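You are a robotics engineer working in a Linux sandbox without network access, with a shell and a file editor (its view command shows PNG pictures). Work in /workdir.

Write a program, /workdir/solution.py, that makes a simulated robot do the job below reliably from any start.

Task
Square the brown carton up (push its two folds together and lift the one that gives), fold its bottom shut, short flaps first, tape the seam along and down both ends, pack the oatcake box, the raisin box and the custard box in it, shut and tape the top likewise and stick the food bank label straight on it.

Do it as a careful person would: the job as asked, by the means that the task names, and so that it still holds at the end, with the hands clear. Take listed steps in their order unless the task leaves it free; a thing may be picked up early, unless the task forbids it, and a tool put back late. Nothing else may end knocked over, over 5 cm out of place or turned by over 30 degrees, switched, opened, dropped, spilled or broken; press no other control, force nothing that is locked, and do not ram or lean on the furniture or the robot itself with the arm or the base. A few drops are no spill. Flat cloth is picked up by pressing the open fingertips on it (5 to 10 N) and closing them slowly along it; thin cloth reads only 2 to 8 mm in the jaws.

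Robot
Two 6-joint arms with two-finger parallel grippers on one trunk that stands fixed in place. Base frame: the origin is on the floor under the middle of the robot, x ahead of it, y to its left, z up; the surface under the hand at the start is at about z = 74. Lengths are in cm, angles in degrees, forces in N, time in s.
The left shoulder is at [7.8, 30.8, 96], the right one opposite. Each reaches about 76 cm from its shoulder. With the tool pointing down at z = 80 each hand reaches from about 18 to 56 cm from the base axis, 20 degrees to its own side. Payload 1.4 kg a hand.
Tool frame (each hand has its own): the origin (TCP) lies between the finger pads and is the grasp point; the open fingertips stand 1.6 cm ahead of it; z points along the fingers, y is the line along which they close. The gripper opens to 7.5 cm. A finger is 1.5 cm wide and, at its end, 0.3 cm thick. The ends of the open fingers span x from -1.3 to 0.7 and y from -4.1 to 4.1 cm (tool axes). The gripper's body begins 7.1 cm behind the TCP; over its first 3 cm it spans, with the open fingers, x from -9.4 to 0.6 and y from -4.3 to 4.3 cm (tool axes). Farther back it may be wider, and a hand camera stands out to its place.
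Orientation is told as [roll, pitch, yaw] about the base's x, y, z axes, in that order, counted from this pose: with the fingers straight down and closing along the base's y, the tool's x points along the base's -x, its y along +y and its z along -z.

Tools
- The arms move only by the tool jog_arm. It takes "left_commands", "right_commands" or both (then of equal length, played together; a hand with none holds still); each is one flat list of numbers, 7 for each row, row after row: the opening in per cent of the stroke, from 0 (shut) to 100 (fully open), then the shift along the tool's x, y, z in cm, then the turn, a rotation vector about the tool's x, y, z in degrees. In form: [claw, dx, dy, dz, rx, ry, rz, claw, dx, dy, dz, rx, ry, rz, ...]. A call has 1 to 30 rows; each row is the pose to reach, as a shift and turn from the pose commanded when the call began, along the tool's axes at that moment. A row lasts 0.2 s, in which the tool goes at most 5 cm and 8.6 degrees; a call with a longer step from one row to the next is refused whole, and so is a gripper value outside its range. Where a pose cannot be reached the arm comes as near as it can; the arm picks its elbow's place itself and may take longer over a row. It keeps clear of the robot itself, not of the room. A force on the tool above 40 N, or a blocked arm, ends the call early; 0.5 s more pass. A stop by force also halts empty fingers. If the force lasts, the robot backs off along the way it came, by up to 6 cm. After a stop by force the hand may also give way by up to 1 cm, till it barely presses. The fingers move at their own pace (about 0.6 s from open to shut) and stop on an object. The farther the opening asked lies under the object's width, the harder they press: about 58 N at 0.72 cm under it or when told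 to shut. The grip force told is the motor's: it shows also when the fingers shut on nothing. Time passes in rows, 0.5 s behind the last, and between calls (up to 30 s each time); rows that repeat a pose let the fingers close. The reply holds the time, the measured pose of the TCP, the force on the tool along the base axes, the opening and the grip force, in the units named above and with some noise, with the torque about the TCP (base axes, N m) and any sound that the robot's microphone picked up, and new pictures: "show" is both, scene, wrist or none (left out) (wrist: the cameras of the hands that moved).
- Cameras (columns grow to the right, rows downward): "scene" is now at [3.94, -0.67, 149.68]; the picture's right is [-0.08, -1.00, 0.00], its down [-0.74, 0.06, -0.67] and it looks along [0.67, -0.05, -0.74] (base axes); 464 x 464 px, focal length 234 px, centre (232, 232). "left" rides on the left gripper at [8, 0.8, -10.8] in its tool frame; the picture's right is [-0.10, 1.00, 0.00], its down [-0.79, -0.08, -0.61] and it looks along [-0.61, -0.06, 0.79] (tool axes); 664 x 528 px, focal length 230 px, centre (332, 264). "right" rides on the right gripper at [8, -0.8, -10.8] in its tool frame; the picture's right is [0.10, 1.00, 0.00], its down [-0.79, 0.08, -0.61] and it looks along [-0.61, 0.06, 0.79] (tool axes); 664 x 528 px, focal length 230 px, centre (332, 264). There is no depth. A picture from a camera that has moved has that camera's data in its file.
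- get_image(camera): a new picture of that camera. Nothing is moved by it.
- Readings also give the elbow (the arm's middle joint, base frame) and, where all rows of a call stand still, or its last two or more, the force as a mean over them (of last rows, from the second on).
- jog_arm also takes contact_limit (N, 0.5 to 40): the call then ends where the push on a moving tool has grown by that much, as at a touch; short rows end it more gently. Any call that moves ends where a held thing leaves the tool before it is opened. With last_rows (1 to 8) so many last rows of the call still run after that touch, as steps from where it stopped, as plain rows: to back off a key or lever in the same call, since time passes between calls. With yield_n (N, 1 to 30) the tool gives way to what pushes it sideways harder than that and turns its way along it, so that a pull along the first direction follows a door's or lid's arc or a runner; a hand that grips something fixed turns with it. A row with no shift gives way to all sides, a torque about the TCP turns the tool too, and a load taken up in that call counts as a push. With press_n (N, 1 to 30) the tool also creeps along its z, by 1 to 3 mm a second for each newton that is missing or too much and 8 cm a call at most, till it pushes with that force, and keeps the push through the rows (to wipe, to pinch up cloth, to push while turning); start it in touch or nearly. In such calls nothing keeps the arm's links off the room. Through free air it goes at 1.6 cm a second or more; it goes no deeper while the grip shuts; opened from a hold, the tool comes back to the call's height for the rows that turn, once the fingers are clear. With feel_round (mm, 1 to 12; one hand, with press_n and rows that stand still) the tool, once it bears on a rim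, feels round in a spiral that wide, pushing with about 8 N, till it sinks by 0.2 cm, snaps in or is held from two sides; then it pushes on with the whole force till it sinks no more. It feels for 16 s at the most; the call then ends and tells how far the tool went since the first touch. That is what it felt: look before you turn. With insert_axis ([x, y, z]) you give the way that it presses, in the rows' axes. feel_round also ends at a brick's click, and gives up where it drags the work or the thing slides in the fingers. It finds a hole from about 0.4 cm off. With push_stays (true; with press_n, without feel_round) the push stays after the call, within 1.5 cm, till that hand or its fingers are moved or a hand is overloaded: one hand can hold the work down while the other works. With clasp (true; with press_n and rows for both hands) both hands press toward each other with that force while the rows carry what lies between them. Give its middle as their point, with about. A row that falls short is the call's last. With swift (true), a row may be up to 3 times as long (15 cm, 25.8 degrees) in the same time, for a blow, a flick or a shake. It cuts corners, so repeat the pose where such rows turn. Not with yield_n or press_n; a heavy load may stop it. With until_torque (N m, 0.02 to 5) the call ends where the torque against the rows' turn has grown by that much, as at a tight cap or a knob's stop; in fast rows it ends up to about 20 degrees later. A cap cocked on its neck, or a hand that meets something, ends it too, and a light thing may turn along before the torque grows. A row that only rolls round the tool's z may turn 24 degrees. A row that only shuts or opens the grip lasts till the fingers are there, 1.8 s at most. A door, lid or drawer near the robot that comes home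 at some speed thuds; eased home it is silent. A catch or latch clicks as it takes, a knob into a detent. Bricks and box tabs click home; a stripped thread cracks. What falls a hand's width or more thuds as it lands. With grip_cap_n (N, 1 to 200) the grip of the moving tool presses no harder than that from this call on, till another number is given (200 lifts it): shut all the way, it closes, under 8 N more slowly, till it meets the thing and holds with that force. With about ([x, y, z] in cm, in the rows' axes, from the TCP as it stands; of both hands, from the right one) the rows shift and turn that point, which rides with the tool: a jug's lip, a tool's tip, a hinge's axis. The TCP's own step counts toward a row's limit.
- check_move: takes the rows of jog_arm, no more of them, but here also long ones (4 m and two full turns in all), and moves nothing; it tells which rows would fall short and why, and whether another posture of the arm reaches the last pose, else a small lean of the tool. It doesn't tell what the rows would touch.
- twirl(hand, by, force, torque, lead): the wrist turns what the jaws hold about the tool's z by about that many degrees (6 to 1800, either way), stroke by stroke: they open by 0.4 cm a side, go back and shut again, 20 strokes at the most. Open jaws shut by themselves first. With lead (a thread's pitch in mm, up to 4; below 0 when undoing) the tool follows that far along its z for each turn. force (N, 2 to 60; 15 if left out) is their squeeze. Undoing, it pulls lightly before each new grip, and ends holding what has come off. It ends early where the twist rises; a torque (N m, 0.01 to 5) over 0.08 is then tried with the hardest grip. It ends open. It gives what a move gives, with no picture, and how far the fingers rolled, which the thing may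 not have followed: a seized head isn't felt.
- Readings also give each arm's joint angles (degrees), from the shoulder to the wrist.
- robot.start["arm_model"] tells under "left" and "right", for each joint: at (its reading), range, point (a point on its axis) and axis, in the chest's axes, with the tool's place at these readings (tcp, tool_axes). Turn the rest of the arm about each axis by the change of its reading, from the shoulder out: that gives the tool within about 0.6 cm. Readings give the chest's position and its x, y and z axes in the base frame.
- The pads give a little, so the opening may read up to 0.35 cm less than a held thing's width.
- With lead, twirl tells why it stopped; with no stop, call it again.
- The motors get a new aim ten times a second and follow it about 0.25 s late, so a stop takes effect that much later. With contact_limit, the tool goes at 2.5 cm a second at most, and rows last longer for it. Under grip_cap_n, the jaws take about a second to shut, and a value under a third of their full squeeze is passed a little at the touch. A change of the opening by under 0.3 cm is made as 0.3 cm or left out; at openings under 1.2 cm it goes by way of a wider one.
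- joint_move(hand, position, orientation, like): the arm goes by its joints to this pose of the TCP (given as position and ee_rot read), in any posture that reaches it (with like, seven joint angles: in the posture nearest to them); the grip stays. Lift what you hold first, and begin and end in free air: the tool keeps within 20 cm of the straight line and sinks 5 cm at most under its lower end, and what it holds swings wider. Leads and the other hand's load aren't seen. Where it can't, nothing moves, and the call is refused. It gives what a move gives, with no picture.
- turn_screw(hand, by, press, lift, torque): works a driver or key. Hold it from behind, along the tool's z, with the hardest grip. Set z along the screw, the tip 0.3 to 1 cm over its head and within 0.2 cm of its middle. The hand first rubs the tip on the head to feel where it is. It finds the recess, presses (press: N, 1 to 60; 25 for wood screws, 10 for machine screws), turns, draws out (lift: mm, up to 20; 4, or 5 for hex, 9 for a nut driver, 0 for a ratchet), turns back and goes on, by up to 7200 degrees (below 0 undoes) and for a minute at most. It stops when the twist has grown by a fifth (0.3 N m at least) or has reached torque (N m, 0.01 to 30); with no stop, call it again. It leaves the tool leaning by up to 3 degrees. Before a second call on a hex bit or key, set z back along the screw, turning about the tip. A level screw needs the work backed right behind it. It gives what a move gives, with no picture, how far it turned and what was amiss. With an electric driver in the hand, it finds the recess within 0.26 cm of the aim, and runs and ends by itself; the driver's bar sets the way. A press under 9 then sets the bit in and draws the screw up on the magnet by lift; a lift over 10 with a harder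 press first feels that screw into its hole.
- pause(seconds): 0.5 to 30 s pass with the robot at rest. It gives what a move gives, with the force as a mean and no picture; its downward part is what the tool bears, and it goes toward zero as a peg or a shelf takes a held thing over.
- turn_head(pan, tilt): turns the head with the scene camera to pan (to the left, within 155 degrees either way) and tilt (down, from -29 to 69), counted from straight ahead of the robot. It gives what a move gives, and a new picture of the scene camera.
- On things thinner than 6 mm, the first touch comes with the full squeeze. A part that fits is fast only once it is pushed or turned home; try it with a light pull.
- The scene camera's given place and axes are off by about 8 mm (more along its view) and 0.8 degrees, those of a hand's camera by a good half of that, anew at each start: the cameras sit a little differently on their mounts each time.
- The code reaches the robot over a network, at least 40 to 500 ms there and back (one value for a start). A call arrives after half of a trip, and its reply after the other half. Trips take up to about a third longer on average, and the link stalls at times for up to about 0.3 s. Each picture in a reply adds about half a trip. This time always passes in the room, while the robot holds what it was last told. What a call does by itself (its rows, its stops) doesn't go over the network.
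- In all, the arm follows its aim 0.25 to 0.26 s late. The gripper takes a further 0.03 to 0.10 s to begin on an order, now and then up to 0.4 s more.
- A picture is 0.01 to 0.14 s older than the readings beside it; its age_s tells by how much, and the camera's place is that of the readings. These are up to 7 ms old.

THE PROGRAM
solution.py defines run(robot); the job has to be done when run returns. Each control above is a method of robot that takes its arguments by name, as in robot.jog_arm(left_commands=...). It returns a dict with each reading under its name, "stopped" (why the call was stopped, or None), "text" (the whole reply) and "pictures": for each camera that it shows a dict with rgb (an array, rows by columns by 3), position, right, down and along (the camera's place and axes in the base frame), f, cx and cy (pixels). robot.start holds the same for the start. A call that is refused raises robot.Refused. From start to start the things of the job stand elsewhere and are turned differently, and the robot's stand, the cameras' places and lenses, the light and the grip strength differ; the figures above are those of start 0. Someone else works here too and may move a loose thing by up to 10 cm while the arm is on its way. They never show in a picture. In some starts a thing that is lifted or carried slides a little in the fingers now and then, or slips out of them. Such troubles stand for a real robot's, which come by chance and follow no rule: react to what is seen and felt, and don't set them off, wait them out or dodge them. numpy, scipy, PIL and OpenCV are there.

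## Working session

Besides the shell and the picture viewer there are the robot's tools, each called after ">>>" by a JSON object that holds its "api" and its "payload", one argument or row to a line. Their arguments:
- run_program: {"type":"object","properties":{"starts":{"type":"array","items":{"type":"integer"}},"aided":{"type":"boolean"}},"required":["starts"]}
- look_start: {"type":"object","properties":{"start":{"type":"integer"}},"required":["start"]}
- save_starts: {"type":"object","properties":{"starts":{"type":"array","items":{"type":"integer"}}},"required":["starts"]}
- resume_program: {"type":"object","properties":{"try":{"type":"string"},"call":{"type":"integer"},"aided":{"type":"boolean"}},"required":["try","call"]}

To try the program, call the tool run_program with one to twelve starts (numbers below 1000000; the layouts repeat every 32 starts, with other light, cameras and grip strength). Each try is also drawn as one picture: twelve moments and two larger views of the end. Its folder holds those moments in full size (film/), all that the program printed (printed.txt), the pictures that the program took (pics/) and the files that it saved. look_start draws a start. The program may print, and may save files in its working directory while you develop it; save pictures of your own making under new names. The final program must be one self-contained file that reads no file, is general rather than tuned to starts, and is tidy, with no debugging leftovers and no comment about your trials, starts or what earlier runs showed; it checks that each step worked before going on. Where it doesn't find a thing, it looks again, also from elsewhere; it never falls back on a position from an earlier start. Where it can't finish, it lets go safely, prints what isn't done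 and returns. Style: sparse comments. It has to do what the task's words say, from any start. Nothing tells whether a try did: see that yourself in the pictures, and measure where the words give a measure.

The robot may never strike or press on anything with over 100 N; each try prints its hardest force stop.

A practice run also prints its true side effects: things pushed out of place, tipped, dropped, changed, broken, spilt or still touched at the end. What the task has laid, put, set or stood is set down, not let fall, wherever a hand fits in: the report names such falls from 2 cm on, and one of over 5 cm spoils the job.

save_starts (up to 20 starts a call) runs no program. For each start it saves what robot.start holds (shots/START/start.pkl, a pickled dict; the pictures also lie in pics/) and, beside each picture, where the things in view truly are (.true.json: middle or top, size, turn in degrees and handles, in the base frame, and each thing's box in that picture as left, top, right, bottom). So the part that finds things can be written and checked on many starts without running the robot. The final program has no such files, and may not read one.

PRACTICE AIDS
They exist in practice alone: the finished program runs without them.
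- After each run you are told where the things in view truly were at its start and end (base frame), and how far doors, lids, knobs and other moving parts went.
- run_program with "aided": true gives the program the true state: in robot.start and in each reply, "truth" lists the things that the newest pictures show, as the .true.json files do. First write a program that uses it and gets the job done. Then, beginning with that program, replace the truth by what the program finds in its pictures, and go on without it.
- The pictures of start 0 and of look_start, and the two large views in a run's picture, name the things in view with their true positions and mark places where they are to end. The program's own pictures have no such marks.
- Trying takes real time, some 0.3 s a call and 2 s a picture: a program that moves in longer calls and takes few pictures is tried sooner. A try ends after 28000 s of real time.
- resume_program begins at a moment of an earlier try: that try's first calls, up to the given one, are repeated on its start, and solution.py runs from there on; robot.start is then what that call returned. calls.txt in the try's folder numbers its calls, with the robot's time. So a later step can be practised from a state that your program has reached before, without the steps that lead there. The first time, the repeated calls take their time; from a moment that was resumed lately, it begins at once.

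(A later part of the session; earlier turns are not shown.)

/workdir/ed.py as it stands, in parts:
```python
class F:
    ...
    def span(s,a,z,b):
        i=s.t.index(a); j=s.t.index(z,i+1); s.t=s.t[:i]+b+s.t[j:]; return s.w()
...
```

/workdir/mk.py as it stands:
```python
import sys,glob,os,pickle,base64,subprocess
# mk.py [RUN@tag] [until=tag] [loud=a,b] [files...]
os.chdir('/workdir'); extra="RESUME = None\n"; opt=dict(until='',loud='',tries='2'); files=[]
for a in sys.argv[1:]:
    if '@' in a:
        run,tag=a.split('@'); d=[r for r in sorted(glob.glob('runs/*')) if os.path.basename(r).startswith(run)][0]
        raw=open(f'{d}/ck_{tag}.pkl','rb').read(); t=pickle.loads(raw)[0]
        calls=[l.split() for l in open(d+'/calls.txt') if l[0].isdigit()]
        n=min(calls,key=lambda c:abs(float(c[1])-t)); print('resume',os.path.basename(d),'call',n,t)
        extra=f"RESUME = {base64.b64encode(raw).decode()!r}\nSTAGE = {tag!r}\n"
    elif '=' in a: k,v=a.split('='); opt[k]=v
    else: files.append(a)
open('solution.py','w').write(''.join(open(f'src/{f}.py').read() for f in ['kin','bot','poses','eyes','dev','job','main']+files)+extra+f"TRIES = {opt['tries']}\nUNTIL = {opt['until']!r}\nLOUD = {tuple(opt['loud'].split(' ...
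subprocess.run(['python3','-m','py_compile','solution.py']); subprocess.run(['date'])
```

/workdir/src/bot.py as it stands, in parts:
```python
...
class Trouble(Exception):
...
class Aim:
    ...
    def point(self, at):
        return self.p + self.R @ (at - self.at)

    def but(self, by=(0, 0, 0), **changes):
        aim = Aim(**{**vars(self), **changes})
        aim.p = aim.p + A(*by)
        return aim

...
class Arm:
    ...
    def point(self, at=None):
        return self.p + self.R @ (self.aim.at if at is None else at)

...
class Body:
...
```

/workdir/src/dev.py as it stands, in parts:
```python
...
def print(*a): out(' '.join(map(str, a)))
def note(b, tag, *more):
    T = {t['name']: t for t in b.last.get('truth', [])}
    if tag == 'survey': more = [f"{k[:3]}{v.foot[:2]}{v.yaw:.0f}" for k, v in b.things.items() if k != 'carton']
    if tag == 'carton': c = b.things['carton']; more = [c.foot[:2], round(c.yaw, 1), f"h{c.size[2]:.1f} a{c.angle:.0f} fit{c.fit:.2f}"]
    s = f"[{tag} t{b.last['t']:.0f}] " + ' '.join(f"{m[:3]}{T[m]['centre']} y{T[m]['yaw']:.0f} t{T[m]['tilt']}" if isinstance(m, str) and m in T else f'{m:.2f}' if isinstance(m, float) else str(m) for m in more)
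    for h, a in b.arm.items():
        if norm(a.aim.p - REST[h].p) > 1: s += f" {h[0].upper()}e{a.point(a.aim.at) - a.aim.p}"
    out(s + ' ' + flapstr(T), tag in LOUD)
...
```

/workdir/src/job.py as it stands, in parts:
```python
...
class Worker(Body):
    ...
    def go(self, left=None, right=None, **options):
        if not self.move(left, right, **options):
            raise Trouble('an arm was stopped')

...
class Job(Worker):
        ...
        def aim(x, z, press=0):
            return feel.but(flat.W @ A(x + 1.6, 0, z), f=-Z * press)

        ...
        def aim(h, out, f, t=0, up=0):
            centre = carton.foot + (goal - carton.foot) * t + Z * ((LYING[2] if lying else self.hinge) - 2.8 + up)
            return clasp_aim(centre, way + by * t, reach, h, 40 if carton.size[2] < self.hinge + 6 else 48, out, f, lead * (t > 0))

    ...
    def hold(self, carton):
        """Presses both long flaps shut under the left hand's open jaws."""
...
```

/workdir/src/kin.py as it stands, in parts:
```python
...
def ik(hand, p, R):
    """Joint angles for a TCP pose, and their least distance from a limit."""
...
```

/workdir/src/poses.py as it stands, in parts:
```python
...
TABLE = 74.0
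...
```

View /workdir/tmp/m.png

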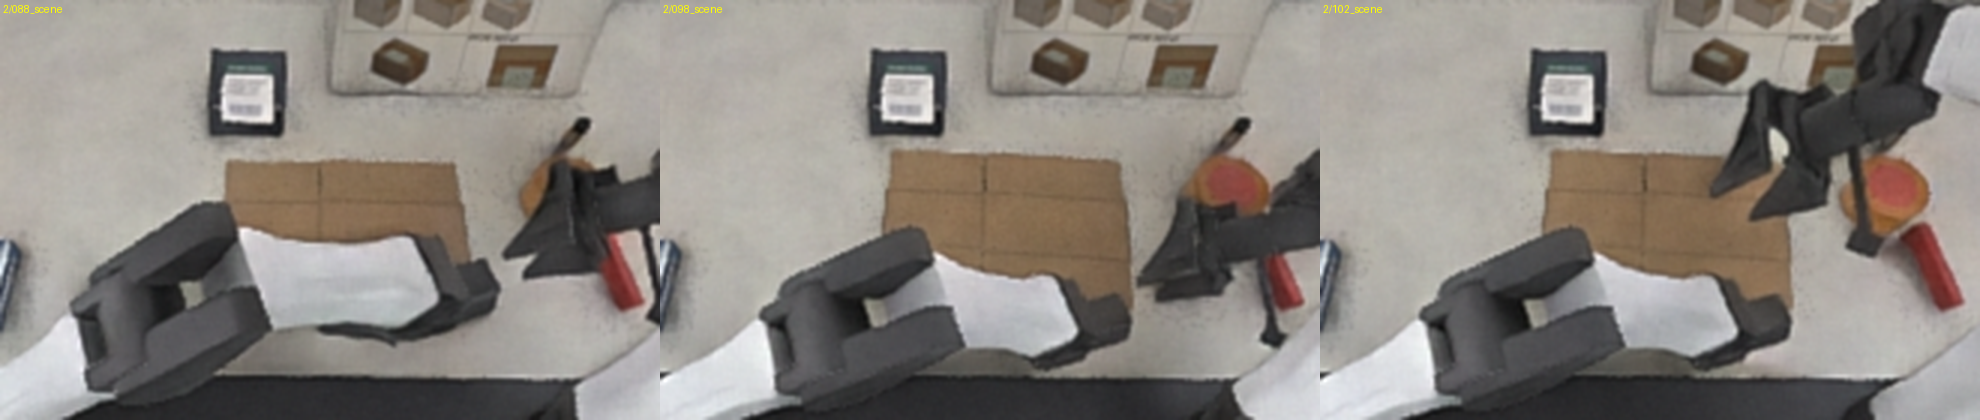

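```bash
cd /workdir && cat m.py; python3 m.py 3 106/30/066 106/30/068 106/30/071; ls -la tmp/m.png
```

```text
import sys,glob,os
from PIL import Image, ImageDraw
# m.py cols run/start/pic[:crop[:scale]] ...   pic: prefix in pics, or film/NN, or -k_cam (k-th last of a camera)
ims=[]; cols=int(sys.argv[1])
for a in sys.argv[2:]:
    p=a.split(':'); run,st,name=p[0].split('/',2); d=f'/workdir/runs/{run}_start{st}'
    if name.startswith('-'): k,cam=name.split('_'); fs=[sorted(glob.glob(f'{d}/pics/*{cam}.png'),key=lambda f:int(os.path.basename(f).split('_')[0]))[int(k)]]
    else: fs=sorted(glob.glob(f'{d}/pics/{name}*.png') or glob.glob(f'{d}/{name}*.png'))
    for f in fs:
        im=Image.open(f).convert('RGB')
        if len(p)>1 and p[1]: im=im.crop(tuple(map(int,p[1].split(','))))
        if len(p)>2: k=float(p[2]); im=im.resize((int(im.width*k),int(im.height*k)),Image.LANCZOS)
        ImageDraw.Draw(im).text((3,3),st+'/'+os.path.basename(f)[:-4],fill=(255,255,0)); ims.append(im)
w=max(i.width for i in ims);h=max(i.height for i in ims)
M=Image.new('RGB',(w*min(cols,len(ims)),h*((len(ims)+cols-1)//cols)))
for k,im in enumerate(ims): M.paste(im,((k%cols)*w,(k//cols)*h))
M.save('/workdir/tmp/m.png'); print(M.size)
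(1992, 528)
-rw-r--r-- 1 agent agent 1309320 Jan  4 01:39 tmp/m.png
```

View /workdir/tmp/m.png

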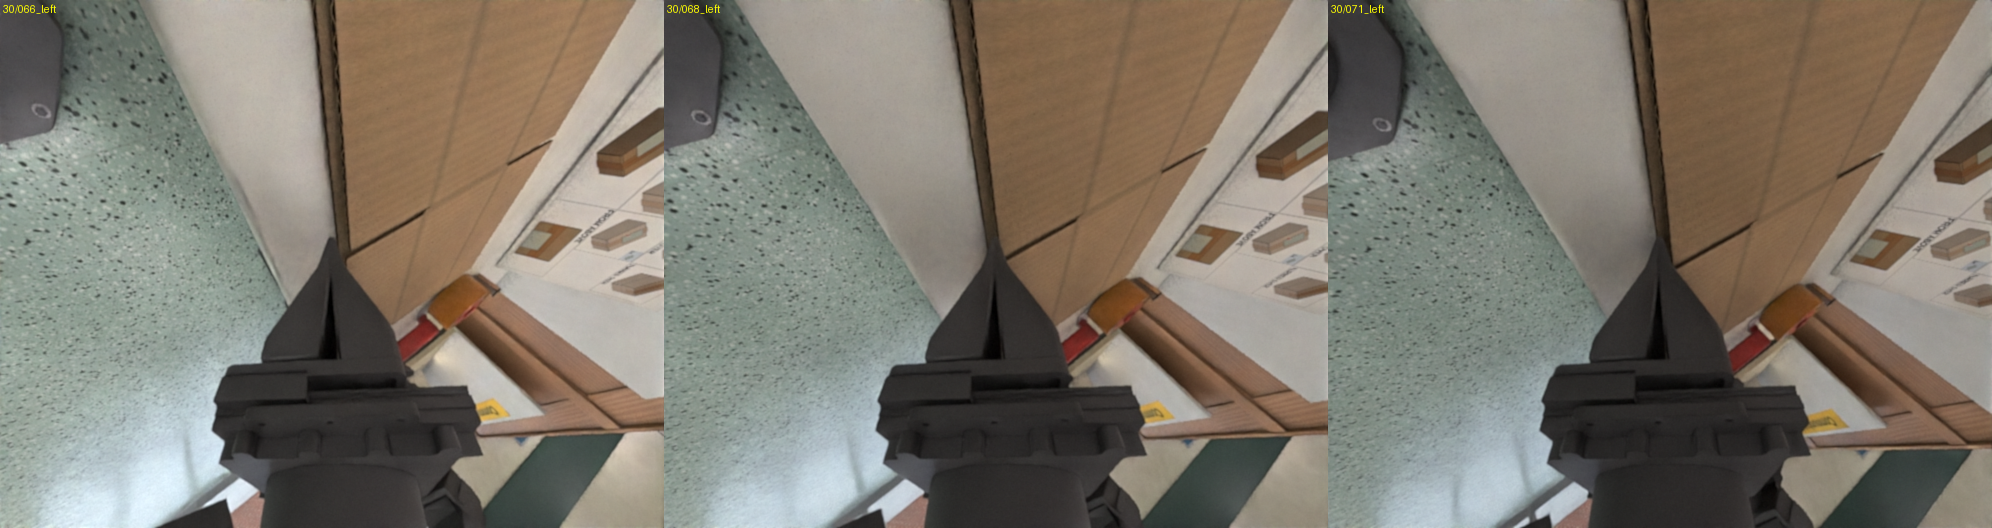

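```bash
cd /workdir && cat pt.py; python3 pt.py 106 30 74 91; cat src/kin.py; head -5 runs/106_start30/calls.txt
```

```text
import sys,glob,os
# pt.py run start t0 t1 : pictures taken between these times
run,st,t0,t1=sys.argv[1:5]; d=f'/workdir/runs/{run}_start{st}'
calls=[l.split() for l in open(d+'/calls.txt') if l[0].isdigit()]
shots=[c for c in calls if c[3] in('get_image','turn_head')]
pics=sorted((f for f in map(os.path.basename,glob.glob(d+'/pics/*.png')) if not f.startswith('000')),key=lambda f:int(f.split('_')[0]))
print(' '.join(f'{p[:-4]}@{c[1]}#{c[0]}' for c,p in zip(shots[::-1][:len(pics)][::-1],pics) if float(t0)<=float(c[1])<=float(t1)))
058_scene@76.4#45 066_left@85.3#52 068_left@86.9#54 071_left@88.8#56 073_scene@90.4#58
import re
from itertools import combinations, permutations, product

import cv2
import numpy as np
from scipy.optimize import least_squares
from scipy.spatial.transform import Rotation as Rot

X, Y, Z = np.eye(3)
DOWN = np.diag([-1.0, 1.0, -1.0])


def A(*v):
    return np.array(v, float)


def norm(v):
    return float(np.linalg.norm(v))


def unit(v):
    return np.asarray(v, float) / norm(v)


def sin(a):
    return np.sin(np.radians(a))


def cos(a):
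    return np.cos(np.radians(a))


def wrap(a, period=360):
    return (a + period / 2) % period - period / 2


def heading(v):
    return float(np.degrees(np.arctan2(v[1], v[0])))


def rotv(v):
    return cv2.Rodrigues(np.radians(np.asarray(v, float)))[0]


def logr(R):
    return Rot.from_matrix(R).as_rotvec(degrees=True)


def rpy(r, p, y):
    return rotv(Z * y) @ rotv(Y * p) @ rotv(X * r) @ DOWN


def to_rpy(R):
    return Rot.from_matrix(R @ DOWN).as_euler('xyz', degrees=True)


def frame(z, x):
    z = unit(z)
    x = unit(x - z * np.dot(x, z))
    return np.column_stack([x, np.cross(z, x), z])


def lean(way, tilt, roll=0):
    """Fingers tilted from straight down toward a heading, then rolled."""
    return rotv(Z * way) @ rotv(-Y * tilt) @ rotv(Z * roll) @ DOWN


# ---------------------------------------------------------------- arm model

SIDE = {'left': 1, 'right': -1}
UPPER, FORE, BEND, WRIST, HAND, CRANK = 26.4, 25.22, 13.76, 7.4, 16.55, 4.45
LIMITS = np.array([[-148, 173], [-88, 118], [28, 175], [-88, 88], [2, 178], [-118, 118]], float)
STIFFNESS = A(80, 80, 80, 10, 10, 10)
FRICTION = A(0.33, 0.52, 0.55, 0.6, 0.52, 0.35)


def ik(hand, p, R):
    """Joint angles for a TCP pose, and their least distance from a limit."""
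    s, z = SIDE[hand], R[:, 2]
    w = p - CRANK * R[:, 0] - HAND * z - A(6, 30 * s, 96)
    az = np.arctan2(w[1], w[0])
    e, n = A(np.cos(az), np.sin(az), 0), A(-np.sin(az), np.cos(az), 0)
    side = np.arcsin(np.clip(z @ n, -1, 1))
    pitch = (np.arctan2(z @ e, z[2]) + 0.5) % (2 * np.pi) - 0.5
    r = np.hypot(w[0], w[1]) - 2 - WRIST * np.sin(pitch)
    v = w[2] - WRIST * np.cos(pitch)
    elbow = np.arccos(np.clip((r * r + v * v - UPPER ** 2 - FORE ** 2) / (2 * UPPER * FORE), -1, 1))
    shoulder = np.arctan2(r, v) - np.arctan2(FORE * np.sin(elbow), UPPER + FORE * np.cos(elbow))
    x0 = np.cos(pitch) * e - np.sin(pitch) * Z
    roll = np.arctan2(R[:, 0] @ np.cross(z, x0), R[:, 0] @ x0)
    q = np.degrees([-s * az, shoulder, elbow, pitch - shoulder - elbow, s * side, -s * roll])
    q += [0, 0, BEND, -BEND, 90, 0]
    return q, min(*(q - LIMITS[:, 0]), *(LIMITS[:, 1] - q), 3 * (UPPER + FORE - 0.4 - np.hypot(r, v)))


def chain(hand, q):
    """TCP pose, and a point and the axis of each joint."""
    s = SIDE[hand]
    e, n = A(cos(q[0]), -s * sin(q[0]), 0), A(s * sin(q[0]), cos(q[0]), 0)
    pitch, side, roll = q[1] + q[2] + q[3], s * (q[4] - 90), -s * q[5]
    p0 = A(6, 30 * s, 96)
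    p1 = p0 + 2 * e
    p2 = p1 + UPPER * (sin(q[1]) * e + cos(q[1]) * Z)
    p3 = p2 + FORE * (sin(q[1] + q[2] - BEND) * e + cos(q[1] + q[2] - BEND) * Z)
    d = sin(pitch) * e + cos(pitch) * Z
    p4 = p3 + WRIST * d
    z, x0 = cos(side) * d + sin(side) * n, cos(pitch) * e - sin(pitch) * Z
    x = cos(roll) * x0 + sin(roll) * np.cross(z, x0)
    R = np.column_stack([x, np.cross(z, x), z])
    return p4 + CRANK * x + HAND * z, R, np.array([p0, p1, p2, p3, p4, p4]), np.array([-s * Z, n, n, n, -s * x0, -s * z])


def fk(hand, q):
    return chain(hand, q)[:2]


def give(hand, q, point, force):
    """Degrees by which the joints must be aimed further to exert a force at a point."""
    points, axes = chain(hand, q)[2:]
    return np.degrees(np.cross(axes, point - points) @ force / 100 / STIFFNESS)



# ---------------------------------------------------------------- arm shape

PLATE = A(16, 87)
FINGER = np.array([[-0.3, 0.1, 1.0, 0.6], [-0.6, 0.3, -0.6, 0.9], [-0.6, 0.6, -2.6, 1.2], [-2.6, 0.6, -2.6, 1.1],
                   [-1, 1, -5, 1.7], [-4.2, 1, -5, 1.7]])
PALM = np.array([[x, y, -7.4, 1.6] for x in (-0.9, -4.4, -7.9) for y in (-2.8, 0, 2.8)]
                + [[-4.4, 0, -11.5, 3], [-4.4, 0, -16.5, 3.2], [1.5, 0, -12.2, 0.9], [5, 0, -12, 0.9], [8.5, 0, -11.6, 1.9]])


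def balls(hand, q, width=0):
    """The hand and forearm as spheres (x, y, z, radius); the fingers come first."""
    p, R, joints, axes = chain(hand, q)
    finger = FINGER + [0, width / 2, 0, 0]
    tool = np.vstack([finger, finger * [1, -1, 1, 1], PALM])
    arm = [[*(joints[4] + SIDE[hand] * axes[4] * 6.5), 3.8], [*joints[3], 3.8]]
    arm += [[*(joints[2] + (joints[3] - joints[2]) * t), 3.5] for t in (0, 0.3, 0.55, 0.8)]
    return np.vstack([np.column_stack([p + tool[:, :3] @ R.T, tool[:, 3]]), arm])


def off_plate(s):
    d = s[:, [0, 2]] - PLATE
    return (np.linalg.norm(np.maximum(d, 0), axis=1) + np.minimum(d.max(1), 0) - s[:, 3]).min()


def apart(a, b):
    return (np.linalg.norm(a[:, None, :3] - b[None, :, :3], axis=2) - a[:, None, 3] - b[None, :, 3]).min()


class Block:
    """An upright cuboid: the middle of its underside, its turn and its size."""

    def __init__(self, foot, yaw, size):
        self.foot, self.yaw, self.size, self.W = A(*foot), yaw, A(*size), rotv(Z * yaw)

    def at(self, x=0, y=0, z=0):
        return self.foot + self.W @ A(x, y, z)

    def corners(self):
        return np.array([self.at(*(self.size * (x, y, z))) for z in (0, 1)
                         for x, y in ((0.5, 0.5), (0.5, -0.5), (-0.5, -0.5), (-0.5, 0.5))])

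    def rim(self):
        """Points round the lower edge, as spheres of no size."""
        c = self.corners()[:4] + Z
        points = np.vstack([np.linspace(a, b, int(norm(b - a) / 2) + 2) for a, b in zip(c, np.roll(c, 1, 0))])
        return np.column_stack([points, np.zeros(len(points))])

    def gap(self, s):
        d = np.abs((s[:, :3] - self.at(z=self.size[2] / 2)) @ self.W) - self.size / 2
        return (np.linalg.norm(np.maximum(d, 0), axis=1) + np.minimum(d.max(1), 0) - s[:, 3]).min()
1 3.0 s jog_arm
2 4.2 s turn_head
3 4.4 s get_image
4 4.6 s get_image
5 5.0 s get_image
```

```bash
cd /workdir && sed -n 40,60p runs/106_start30/calls.txt; grep -n "" runs/106_start30/full.txt | sed -n 1,40p | cut -c1-170
```

```text
40 63.5 s jog_arm
41 65.3 s jog_arm
42 70.4 s jog_arm
43 70.5 s get_image
44 76.3 s jog_arm
45 76.4 s get_image
46 78.8 s jog_arm
47 80.4 s jog_arm
48 82.5 s jog_arm
49 83.3 s jog_arm
50 84.2 s jog_arm
51 85.2 s jog_arm
52 85.3 s get_image
53 86.8 s jog_arm
54 86.9 s get_image
55 88.7 s jog_arm
56 88.8 s get_image
57 90.3 s jog_arm
58 90.4 s get_image
59 93.4 s jog_arm
60 93.5 s get_image
1:[survey t53] cus[68.3 13.6]52 gun[49.7 -52.9]10 fee[75.1 0.1]-1 oat[36.9 41.8]88 rai[46. 43.5]-90 
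2:[carton t53] [52.1 -20. ] 0.70 h1.3 a1 fit0.99 
3:[lay t53] [50. -22. 74.] 0 1.61 -3.91 
4:[unmoved t59] carton [0. 0.] -0.70 1.00 Le[0.2 -0.6 0.6] Re[0.1 0.1 0.2] lw=2
5:[survey t70] cus[68.4 13.6]51 gun[49.6 -52.9]11 fee[75.  0.2]-1 oat[36.9 41.8]89 rai[46. 43.5]89 
6:[carton t70] [50.4 -21.7] 0.40 h1.3 a0 fit1.00 
7:[lay t70] [50. -22. 74.] 0 1.57 1.37 
8:[unmoved t76] carton [-0.1 0. ] 1.10 0.99 Le[-0.1 -0. -0. ] Re[-0.  0.1 0.1] lw=2
9:[pin0 t82] 0.19 -0.03 bro[50.3, -14.0, 74.2] y-90 t0 Le[0.2 -0.4 0.3] Re[0.1 -0.1 1.4] lw=2
10:[pin1 t85] Le[0.1 -0.3 0.3] Re[0.1 -0.1 1.4] lw=2
11:[pin2 t87] brown carton Le[-0.2 0.  0.3] Re[0.1 -0.1 1.4] lw=2
12:[pin t89] 0.17 Le[-0.6 0.3 -0.4] Re[0.1 -0.1 1.4] lw=2
13:[pinned t90] [3.  0. -20.] Le[-0.6 0.4 -0.6] Re[0.1 -0.1 1.3] lw=2
14:[carton t90] [50.4 -21.7] 0.00 h1.3 a0 fit0.99 Le[-0.6 0.4 -0.6] Re[0.1 -0.1 1.3] lw=2
15:[under t93] -0.75 Le[-0.6 0.5 -0.6] Re[0. -1.2 -0.2] lw=2
16:[raised t98] Le[-0.5 0.5 -0.6] Re[-2.2 2.  0. ] fbf=-3 lw=66 rbf=6
17:[carton t98] [50.5 -14.1] 0.00 h15.8 a70 fit0.99 Le[-0.5 0.5 -0.6] Re[-2.2 2.  0. ] fbf=-3 lw=66 rbf=6
18:[bent t104] 135 Le[-0.5 0.5 -0.6] Re[-0.6 1.  0. ] lw=135
19:[carton t115] [50.9 -14.9] -1.40 h15.8 a96 fit0.99 Le[-0.5 0.5 -0.6] Re[0.  0. -0.6] lw=91
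20:[survey t130] cus[68.3 13.5]52 gun[49.6 -52.9]10 fee[75.  0.1]1 oat[36.9 41.8]88 rai[46. 43.5]90 
21:[carton t130] [50.8 -14.5] -1.50 h15.8 a95 fit0.99 
22:== square 129.7
23:[survey t130] cus[68.4 13.5]52 gun[49.7 -52.9]10 fee[74.9 0.1]-1 oat[36.9 41.8]89 rai[46. 43.5]90 
24:[carton t130] [50.8 -14.7] -1.50 h15.8 a95 fit0.99 
25:[unmoved t136] carton [0.2 0. ] 0.70 0.98 Re[-0.  0. -0.1] lw=91
26:[pinched t142] 0.31 Re[-0.1 -0.2 -0.1] bbf=-5 ftf=3
27:[stood t148] Re[-0.3 -0.2 0. ] bbf=3 lw=89
28:[carried t152] Re[-0.1 -0.2 0. ] lw=91
29:[survey t175] cus[66. 13.9]53 gun[49.5 -52.7]10 fee[74.9 0.2]-1 oat[36.9 41.8]89 rai[46. 43.5]89 
30:[carton t175] [43.  0.1] 2.30 h25.2 a2 fit0.99 
31:== upend 174.7
32:END upend 174.7
```

```bash
cd /workdir && cat > src/x1.py <<'E'

_play = Body.play
def play(s, rows, **o):
    r = _play(s, rows, **o)
    if 'left' in rows and 76 < s.last['t'] < 92:
        a = s.left; np.set_printoptions(precision=2)
        print(s.last['t'], 'q', a.q.round(0), 'err', a.q - ik('left', a.p, a.R)[0], 'play', a.play, 'trim', a.trim, 'ask-q', ik('left', *a.sent)[0] - ik('left', a.p, a.R)[0], 'e', a.point() - a.aim.p)
    if s.last['t'] > 92: raise SystemExit
    return r
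Body.play = play
E
python3 mk.py 104_start30@room x1 loud=pin until=square tries=1
```

```text
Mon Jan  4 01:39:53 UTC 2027
resume 104_start30 call ['34', '53.0', 's', 'jog_arm'] 53.0
```

>>> {"api": "resume_program", "payload": {
  "try": "104_start30",
  "call": 34,
  "aided": true
}}

```text
start 30: the program ran to its end; ended at 93 s after 22 calls; force stops 0; side effects: none; picture: runs/107_start30/film.png
truly, at the start (base frame, cm): brown carton middle [52.0, -12.5, 74.2], turned -90.0 degrees; oatcake box middle [40.5, 19.0, 76.0], turned -124.0 degrees; brown carton inside top [47.5, -12.5, 81.8], turned -90.0 degrees; raisin box middle [53.2, 8.1, 75.8], turned -132.0 degrees; custard box middle [68.5, 13.4, 76.1], turned 50.0 degrees; food bank label middle [74.0, 0.0, 81.5], turned -90.0 degrees; brown carton left bottom flap middle [43.5, -9.0, 74.8], turned to 0.0 degrees (shut 90.0, open 0.0); brown carton front bottom flap middle [43.1, -12.5, 74.2], turned to 0.0 degrees (shut 90.0, open 0.0); brown carton back bottom flap middle [43.1, -27.5, 75.1], turned to 0.0 degrees (shut 90.0, open 0.0); brown carton left wall middle [52.0, -9.0, 74.8], turned to 2.0 degrees (shut 90.0, open 0.0); brown carton back wall middle [52.0, -27.5, 75.1], turned to 178.0 degrees (shut 90.0, open 0.0); brown carton left top flap middle [60.5, -9.0, 74.8], turned to 0.0 degrees (shut 90.0, open 0.0); brown carton front top flap middle [60.9, -12.5, 74.2], turned to 0.0 degrees (shut 90.0, open 0.0); brown carton back top flap middle [60.9, -27.5, 75.1], turned to 0.0 degrees (shut 90.0, open 0.0)
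truly, at the end (base frame, cm): oatcake box middle [36.7, 41.9, 76.0], turned -89.0 degrees; brown carton inside top [46.2, -14.1, 81.9], turned -90.0 degrees; raisin box middle [46.0, 43.3, 75.8], turned -90.0 degrees; custard box middle [68.5, 13.4, 76.1], turned 50.0 degrees; food bank label middle [74.0, 0.0, 81.5], turned -90.0 degrees; brown carton front bottom flap middle [41.8, -14.1, 74.2], turned to -0.0 degrees (shut 90.0, open 0.0); brown carton left bottom flap middle [42.2, -10.6, 74.8], turned to 0.4 degrees (shut 90.0, open 0.0); brown carton right bottom flap middle [42.1, -32.6, 74.4], turned to -0.0 degrees (shut 90.0, open 0.0); brown carton back bottom flap middle [41.7, -29.1, 75.1], turned to 0.0 degrees (shut 90.0, open 0.0); brown carton left wall middle [50.7, -10.6, 74.8], turned to 2.0 degrees (shut 90.0, open 0.0); brown carton right wall middle [50.6, -32.7, 74.4], turned to 2.0 degrees (shut 90.0, open 0.0); brown carton back wall middle [50.6, -29.1, 75.1], turned to 178.0 degrees (shut 90.0, open 0.0); brown carton right top flap middle [59.1, -32.7, 74.4], turned to -0.0 degrees (shut 90.0, open 0.0); brown carton left top flap middle [59.2, -10.7, 74.8], turned to 0.0 degrees (shut 90.0, open 0.0); red tape gun middle [58.4, -49.6, 76.9], turned 10.0 degrees; brown carton back top flap middle [59.5, -29.2, 75.1], turned to 0.0 degrees (shut 90.0, open 0.0)
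truly, parts that move: brown carton left bottom flap turns from 90 (shut) to 0 (open) degrees: 0 at the start, 0 to 0.5 on the way, 0.4 at the end; brown carton front bottom flap turns from 90 (shut) to 0 (open) degrees: 0 at the start, 0 to 0 on the way, -0 at the end; brown carton back bottom flap turns from 90 (shut) to 0 (open) degrees: 0 at the start, 0 to 0 on the way, 0 at the end; brown carton left wall turns from 90 (shut) to 0 (open) degrees: 2 at the start, 2 to 2 on the way, 2 at the end; brown carton back wall turns from 90 (shut) to 0 (open) degrees: 178 at the start, 178 to 178 on the way, 178 at the end; brown carton left top flap turns from 90 (shut) to 0 (open) degrees: 0 at the start, 0 to 0 on the way, 0 at the end; brown carton front top flap turns from 90 (shut) to 0 (open) degrees: 0 at the start, 0 to 0 on the way, 0 at the end; brown carton back top flap turns from 90 (shut) to 0 (open) degrees: 0 at the start, 0 to 0 on the way, 0 at the end
76.4 q [66. 55. 70. 29. 111. -32.] err [-0.14 0.34 -0.48 0.43 0.24 -0.16] play [1. 1. -1. -1. 1. -1.] trim [0. -0. 0. -0. 0. 0.] ask-q [0.19 0.86 -1.03 -0.17 0.76 -0.51] e [-0.18 -0.12 0.07]
78.8 q [66. 62. 71. 21. 111. -32.] err [-0.35 1.23 -0.06 -1.18 -0.3  0.04] play [1. 1. 1. -1. 1. -1.] trim [0. -0. 0. -0. 0. 0.] ask-q [-0.02 1.75 0.49 -1.78 0.22 -0.31] e [-0.22 -0.11 0.99]
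80.4 q [66. 61. 71. 22. 111. -32.] err [-0.56 -0.07 -0.21 -0.15 0.11 0.28] play [1.  -1.  0.56 1.  1.  -1. ] trim [0. -0. 0. -0. 0. 0.] ask-q [-0.23 3.52 2.39 4.81 -4.23 1.3 ] e [-0.54 -0.12 -0.19]
82.5 q [65. 61. 70. 24. 110. -33.] err [0.08 0.  -0.24 0.3  0.11 -0.07] play [-1.  1.  -1.  -0.53 -1.  -1. ] trim [0. -0. 0. -0. 0. 0.] ask-q [-0.25 0.52 -0.79 -0.02 -0.41 -0.42] e [0.03 0.05 -0.1 ]
83.9 q [63. 62. 66. 25. 109. -35.] err [-0.1  0.72 -0.54 0.24 0.02 0.05] play [-1. 1. -1. 1. -1. -1.] trim [0. -0. 0. -0. 0. 0.] ask-q [-0.43 1.24 -1.09 0.84 -0.5 -0.3 ] e [-0.06 -0.1  0.42]
85.5 q [63. 63. 66. 24. 109. -35.] err [-0.1  0.35 0.28 -1.06 0.59 0.19] play [-1.  1.  -0.67 -1.  -1.  -1. ] trim [0. -0. 0. -0. 0. 0.] ask-q [-0.43 5.09 2.29 3.01 -4.65 1.21] e [-0.26 -0.06 0.27]
[pin t86] 0.81 Le[-0.26 -0.06 0.27] Re[0.11 -0.03 1.35] lw=2
87.1 q [63. 62. 66. 25. 109. -35.] err [-0.03 -0.27 0.22 0.06 0.27 0.21] play [-1. -1. -1. 1. -1. -1.] trim [0. -0. 0. -0. 0. 0.] ask-q [-0.36 -0.79 -0.33 0.66 -0.25 -0.14] e [-0.05 -0.12 -0.15]
89.0 q [64. 61. 69. 24. 110. -34.] err [0.02 0.06 0.18 0.06 0.27 -0.11] play [-1. 1. -1. -1. -1. -1.] trim [0. -0. 0. -0. 0. 0.] ask-q [-0.31 0.58 -0.37 -0.54 -0.25 -0.46] e [0.01 -0.18 0.12]
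89.8 q [64. 61. 69. 24. 110. -34.] err [0.05 0.21 -0.95 0.82 -0.08 0.18] play [-1. 1. 1. -1. 1. -1.] trim [0.  -0.  0.  -0.  0.  -0.11] ask-q [-0.28 0.73 -0.4  0.22 0.44 -0.27] e [-0.  0.18 -0.18]
90.6 q [64. 61. 69. 24. 110. -34.] err [0.14 0.06 -0.35 -0.15 -0.07 0.11] play [-1. 1. -1. 1. 1. 1.] trim [0.  0.21 0.  -0.  0.  -0.11] ask-q [-0.19 0.79 -0.9  0.45 0.45 0.36] e [0.02 0.31 -0.13]
91.5 q [64. 61. 69. 24. 110. -34.] err [-0.21 -0.04 0.93 -0.11 -0.06 -0.2 ] play [1. 1. -1. -1. 1. 1.] trim [0.  0.21 -0.35 -0.  0.  0.01] ask-q [0.12 0.69 0.03 -0.71 0.46 0.15] e [0.04 -0.54 0.44]
```

```bash
cd /workdir && python3 - <<'E'
from ed import F
f=F('job')
f.span("        bare, x = self.left.point()[2], 1.0","        raise Trouble('found no hold on the lower layer')","""        bare, x, up = self.left.point()[2], 1.0, 0.55
        for _ in range(5):
            self.left.way_out = [aim(x, z + 0.7), aim(x - 2.5, z + 2), aim(x - 2.5, 7)]
            self.go([aim(x - 2.6, z + up + 0.4), aim(x - 1.8, z + up), aim(x, z + up)], step=0.5)
            height = self.left.point()[2] - TABLE - z
            self.go(aim(x, z + 0.35, 11))
            thickness = self.left.point()[2] - bare
            note(self, 'pin', height, thickness)
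            if 0.12 < thickness < 0.55:
                self.go(hold.but(p=self.left.aim.p), turn=3)
                note(self, 'pinned', hold.f)
                return floor
            self.go(aim(x, z + 1.5))
            x, up = x + 0.8 * (thickness < 0.55), up - height + (0.7 if thickness < 0.55 else 0.45)
""")
E
cat ed.py; grep -n "found no hold" -B3 -A3 src/job.py; python3 mk.py loud=pin,under,raised,bent until=upend tries=3
```

```text
class F:
    def __init__(s,n): s.p=f'/workdir/src/{n}.py'; s.t=open(s.p).read()
    def r(s,a,b):
        assert s.t.count(a)==1,(s.t.count(a),a); s.t=s.t.replace(a,b); return s.w()
    def span(s,a,z,b):
        i=s.t.index(a); j=s.t.index(z,i+1); s.t=s.t[:i]+b+s.t[j:]; return s.w()
    def w(s): open(s.p,'w').write(s.t); return s
347-                return floor
348-            self.go(aim(x, z + 1.5))
349-            x, up = x + 0.8 * (thickness < 0.55), up - height + (0.7 if thickness < 0.55 else 0.45)
350:        raise Trouble('found no hold on the lower layer')
351-
352-    def see_fold(self):
353-        """The carton's outline when flat, and how far its wall stands up, with the hands on it."""
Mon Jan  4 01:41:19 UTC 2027
```

```bash
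cd /workdir && python3 mk.py loud=none tries=3
```

```text
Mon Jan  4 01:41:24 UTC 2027
```

>>> {"api": "run_program", "payload": {
  "starts": [1,2,5,8,17,18,21,25,26,29,30,31],
  "aided": true
}}

```text
start 1: the program ran to its end; ended at 422 s after 199 calls; force stops 0; side effects: none; picture: runs/108_start1/film.png
truly, at the start (base frame, cm): brown carton middle [52.0, -22.5, 74.2], turned -90.0 degrees; oatcake box middle [39.8, 3.3, 76.0], turned 114.0 degrees; brown carton inside top [47.5, -22.5, 81.8], turned -90.0 degrees; raisin box middle [51.0, 0.0, 75.8], turned -94.0 degrees; custard box middle [62.3, -0.7, 76.1], turned -52.0 degrees; food bank label middle [74.0, -10.0, 81.5], turned -90.0 degrees; brown carton left bottom flap middle [43.5, -19.0, 74.8], turned to 0.0 degrees (shut 90.0, open 0.0); brown carton front bottom flap middle [43.1, -22.5, 74.2], turned to 0.0 degrees (shut 90.0, open 0.0); brown carton back bottom flap middle [43.1, -37.5, 75.1], turned to 0.0 degrees (shut 90.0, open 0.0); brown carton left wall middle [52.0, -19.0, 74.8], turned to 2.0 degrees (shut 90.0, open 0.0); brown carton back wall middle [52.0, -37.5, 75.1], turned to 178.0 degrees (shut 90.0, open 0.0); brown carton left top flap middle [60.5, -19.0, 74.8], turned to 0.0 degrees (shut 90.0, open 0.0); brown carton front top flap middle [60.9, -22.5, 74.2], turned to 0.0 degrees (shut 90.0, open 0.0); brown carton back top flap middle [60.9, -37.5, 75.1], turned to 0.0 degrees (shut 90.0, open 0.0)
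truly, at the end (base frame, cm): brown carton middle [34.5, -0.8, 86.6], turned -87.0 degrees; raisin box middle [45.3, 32.9, 75.8], turned -90.0 degrees; custard box middle [54.5, 30.6, 76.1], turned -88.0 degrees; food bank label middle [74.0, -10.0, 81.5], turned -90.0 degrees; brown carton front bottom flap middle [34.6, -0.8, 95.5], turned to 0.9 degrees (shut 90.0, open 0.0); brown carton back bottom flap middle [48.2, -0.7, 95.1], turned to 26.5 degrees (shut 90.0, open 0.0); brown carton right bottom flap middle [42.8, -8.0, 91.2], turned to 91.1 degrees (shut 90.0, open 0.0); brown carton back wall middle [49.9, -0.6, 86.6], turned to 92.6 degrees (shut 90.0, open 0.0); brown carton left bottom flap middle [41.6, 6.7, 91.1], turned to 93.6 degrees (shut 90.0, open 0.0); brown carton left wall middle [41.6, 10.5, 86.6], turned to 87.4 degrees (shut 90.0, open 0.0); brown carton front top flap middle [34.5, -0.8, 77.8], turned to 0.1 degrees (shut 90.0, open 0.0); brown carton back top flap middle [49.8, -0.6, 77.8], turned to 1.0 degrees (shut 90.0, open 0.0); brown carton left top flap middle [41.6, 10.5, 78.2], turned to 0.0 degrees (shut 90.0, open 0.0); label feeder middle [76.6, -10.0, 77.7], turned -90.0 degrees
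truly, parts that move: brown carton left bottom flap turns from 90 (shut) to 0 (open) degrees: 0 at the start, 0 to 158.7 on the way, 93.6 at the end; brown carton front bottom flap turns from 90 (shut) to 0 (open) degrees: 0 at the start, -3.2 to 14.2 on the way, 0.9 at the end; brown carton back bottom flap turns from 90 (shut) to 0 (open) degrees: 0 at the start, -3.5 to 45.6 on the way, 26.5 at the end; brown carton left wall turns from 90 (shut) to 0 (open) degrees: 2 at the start, 2 to 135 on the way, 87.4 at the end; brown carton back wall turns from 90 (shut) to 0 (open) degrees: 178 at the start, 45 to 178 on the way, 92.6 at the end; brown carton left top flap turns from 90 (shut) to 0 (open) degrees: 0 at the start, 0 to 0 on the way, 0 at the end; brown carton front top flap turns from 90 (shut) to 0 (open) degrees: 0 at the start, -1.2 to 2.6 on the way, 0.1 at the end; brown carton back top flap turns from 90 (shut) to 0 (open) degrees: 0 at the start, -0.1 to 3.2 on the way, 1 at the end
clear_table: the oatcake box has moved
square_up: found no hold on the lower layer
fold_long: a long flap still stands
fold_long: the carton has moved
fold_long: the carton has moved
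TROUBLE long1 the carton has moved 418.3
END long1 418.3

start 2: the program ran to its end; ended at 218 s after 113 calls; force stops 0; side effects: none; picture: runs/108_start2/film.png
truly, at the start (base frame, cm): brown carton middle [37.0, -12.5, 74.2], turned -90.0 degrees; oatcake box middle [26.3, 6.2, 76.0], turned -99.0 degrees; brown carton inside top [32.5, -12.5, 81.8], turned -90.0 degrees; raisin box middle [37.3, 6.3, 75.8], turned 72.0 degrees; custard box middle [48.2, 11.4, 76.1], turned -106.0 degrees; food bank label middle [59.0, 0.0, 81.5], turned -90.0 degrees; brown carton left bottom flap middle [28.5, -9.0, 74.8], turned to 0.0 degrees (shut 90.0, open 0.0); brown carton front bottom flap middle [28.1, -12.5, 74.2], turned to 0.0 degrees (shut 90.0, open 0.0); brown carton left wall middle [37.0, -9.0, 74.8], turned to 2.0 degrees (shut 90.0, open 0.0); brown carton back bottom flap middle [28.1, -27.5, 75.1], turned to 0.0 degrees (shut 90.0, open 0.0); brown carton back wall middle [37.0, -27.5, 75.1], turned to 178.0 degrees (shut 90.0, open 0.0); brown carton left top flap middle [45.5, -9.0, 74.8], turned to 0.0 degrees (shut 90.0, open 0.0); brown carton front top flap middle [45.9, -12.5, 74.2], turned to 0.0 degrees (shut 90.0, open 0.0); brown carton back top flap middle [45.9, -27.5, 75.1], turned to 0.0 degrees (shut 90.0, open 0.0); label feeder middle [61.6, 0.0, 77.7], turned -90.0 degrees; red tape gun middle [43.4, -49.6, 76.9], turned 10.0 degrees
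truly, at the end (base frame, cm): brown carton middle [42.3, 2.6, 74.3], turned -82.0 degrees; oatcake box middle [31.3, 36.6, 76.0], turned -4.0 degrees; brown carton inside top [37.8, 1.9, 81.9], turned -82.0 degrees; raisin box middle [41.8, 45.5, 75.8], turned -4.0 degrees; custard box middle [28.5, 45.1, 76.1], turned 176.0 degrees; food bank label middle [61.3, 0.0, 81.5], turned -89.0 degrees; brown carton left bottom flap middle [33.2, 5.7, 77.8], turned to -0.2 degrees (shut 90.0, open 0.0); brown carton front bottom flap middle [33.6, 1.3, 74.2], turned to 1.2 degrees (shut 90.0, open 0.0); brown carton back bottom flap middle [35.4, -12.0, 81.2], turned to -0.4 degrees (shut 90.0, open 0.0); brown carton left wall middle [41.6, 6.9, 78.0], turned to 26.6 degrees (shut 90.0, open 0.0); brown carton right bottom flap middle [36.5, -16.2, 77.5], turned to 1.1 degrees (shut 90.0, open 0.0); brown carton back wall middle [44.2, -10.7, 81.4], turned to 153.5 degrees (shut 90.0, open 0.0); brown carton right wall middle [44.9, -15.1, 77.7], turned to 26.6 degrees (shut 90.0, open 0.0); red tape gun middle [43.4, -49.6, 76.9], turned 10.0 degrees; brown carton left top flap middle [50.0, 8.2, 78.2], turned to -1.2 degrees (shut 90.0, open 0.0); brown carton right top flap middle [53.3, -13.8, 77.8], turned to 0.3 degrees (shut 90.0, open 0.0)
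truly, parts that move: brown carton left bottom flap turns from 90 (shut) to 0 (open) degrees: 0 at the start, -1 to 0.4 on the way, -0.2 at the end; brown carton front bottom flap turns from 90 (shut) to 0 (open) degrees: 0 at the start, -2 to 1.2 on the way, 1.2 at the end; brown carton left wall turns from 90 (shut) to 0 (open) degrees: 2 at the start, 2 to 62.3 on the way, 26.6 at the end; brown carton back bottom flap turns from 90 (shut) to 0 (open) degrees: 0 at the start, -0.4 to 0 on the way, -0.4 at the end; brown carton back wall turns from 90 (shut) to 0 (open) degrees: 178 at the start, 117.7 to 178 on the way, 153.5 at the end; brown carton left top flap turns from 90 (shut) to 0 (open) degrees: 0 at the start, -1.2 to 1.1 on the way, -1.2 at the end; brown carton front top flap turns from 90 (shut) to 0 (open) degrees: 0 at the start, 0 to 0.9 on the way, 0.8 at the end; brown carton back top flap turns from 90 (shut) to 0 (open) degrees: 0 at the start, -0.4 to 0 on the way, -0.4 at the end
square_up: the fold did not come up
square_up: lost sight of the carton
square_up: the carton has moved
TROUBLE square the carton has moved 215.3
END square 215.3

start 5: the program ran to its end; ended at 322 s after 182 calls; force stops 0; side effects: none; picture: runs/108_start5/film.png
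truly, at the start (base frame, cm): brown carton middle [47.4, -6.6, 74.2], turned -93.0 degrees; oatcake box middle [38.2, 20.4, 76.0], turned -72.0 degrees; brown carton inside top [42.9, -6.4, 81.8], turned -93.0 degrees; raisin box middle [48.5, 13.3, 75.8], turned -81.0 degrees; custard box middle [50.9, 29.0, 76.1], turned -107.0 degrees; food bank label middle [61.1, 10.3, 81.5], turned -124.0 degrees; brown carton back bottom flap middle [37.7, -21.1, 75.1], turned to 0.0 degrees (shut 90.0, open 0.0); brown carton front bottom flap middle [38.5, -6.1, 74.2], turned to 0.0 degrees (shut 90.0, open 0.0); brown carton left bottom flap middle [39.1, -2.6, 74.8], turned to 0.0 degrees (shut 90.0, open 0.0); brown carton back wall middle [46.6, -21.6, 75.1], turned to 178.0 degrees (shut 90.0, open 0.0); brown carton left wall middle [47.6, -3.1, 74.8], turned to 2.0 degrees (shut 90.0, open 0.0); label feeder middle [63.3, 8.8, 77.7], turned -124.0 degrees; brown carton back top flap middle [55.5, -22.0, 75.1], turned to 0.0 degrees (shut 90.0, open 0.0); brown carton front top flap middle [56.3, -7.1, 74.2], turned to 0.0 degrees (shut 90.0, open 0.0); brown carton left top flap middle [56.1, -3.5, 74.8], turned to 0.0 degrees (shut 90.0, open 0.0)
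truly, at the end (base frame, cm): brown carton middle [30.9, -2.0, 86.6], turned -94.0 degrees; raisin box middle [32.8, 33.1, 75.8], turned -91.0 degrees; food bank label middle [63.8, 8.5, 81.5], turned -124.0 degrees; brown carton front bottom flap middle [30.8, -2.0, 95.5], turned to -1.1 degrees (shut 90.0, open 0.0); brown carton back bottom flap middle [44.7, -3.3, 95.2], turned to 23.5 degrees (shut 90.0, open 0.0); brown carton right bottom flap middle [38.2, -10.1, 91.5], turned to 86.9 degrees (shut 90.0, open 0.0); brown carton back wall middle [46.2, -3.4, 86.6], turned to 91.8 degrees (shut 90.0, open 0.0); brown carton right wall middle [37.8, -13.9, 86.6], turned to 88.2 degrees (shut 90.0, open 0.0); brown carton left bottom flap middle [38.9, 4.6, 91.4], turned to 89.1 degrees (shut 90.0, open 0.0); brown carton left wall middle [39.3, 8.4, 86.6], turned to 88.2 degrees (shut 90.0, open 0.0); brown carton front top flap middle [31.0, -2.0, 77.8], turned to 1.1 degrees (shut 90.0, open 0.0); brown carton back top flap middle [46.3, -3.4, 77.8], turned to -1.3 degrees (shut 90.0, open 0.0); brown carton left top flap middle [39.3, 8.4, 78.2], turned to -0.0 degrees (shut 90.0, open 0.0); label feeder middle [66.0, 7.0, 77.7], turned -124.0 degrees
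truly, parts that move: brown carton back bottom flap turns from 90 (shut) to 0 (open) degrees: 0 at the start, -0.9 to 52.3 on the way, 23.5 at the end; brown carton front bottom flap turns from 90 (shut) to 0 (open) degrees: 0 at the start, -2 to 14.8 on the way, -1.1 at the end; brown carton left bottom flap turns from 90 (shut) to 0 (open) degrees: 0 at the start, 0 to 152.2 on the way, 89.1 at the end; brown carton back wall turns from 90 (shut) to 0 (open) degrees: 178 at the start, 45 to 178 on the way, 91.8 at the end; brown carton left wall turns from 90 (shut) to 0 (open) degrees: 2 at the start, 2 to 135 on the way, 88.2 at the end; brown carton back top flap turns from 90 (shut) to 0 (open) degrees: 0 at the start, -1.3 to 3.2 on the way, -1.3 at the end; brown carton front top flap turns from 90 (shut) to 0 (open) degrees: 0 at the start, -0.7 to 3.3 on the way, 1.1 at the end; brown carton left top flap turns from 90 (shut) to 0 (open) degrees: 0 at the start, 0 to 0 on the way, -0 at the end
fold_long: a long flap still stands
fold_long: the carton has moved
fold_long: the carton has moved
TROUBLE long1 the carton has moved 318.9
END long1 318.9

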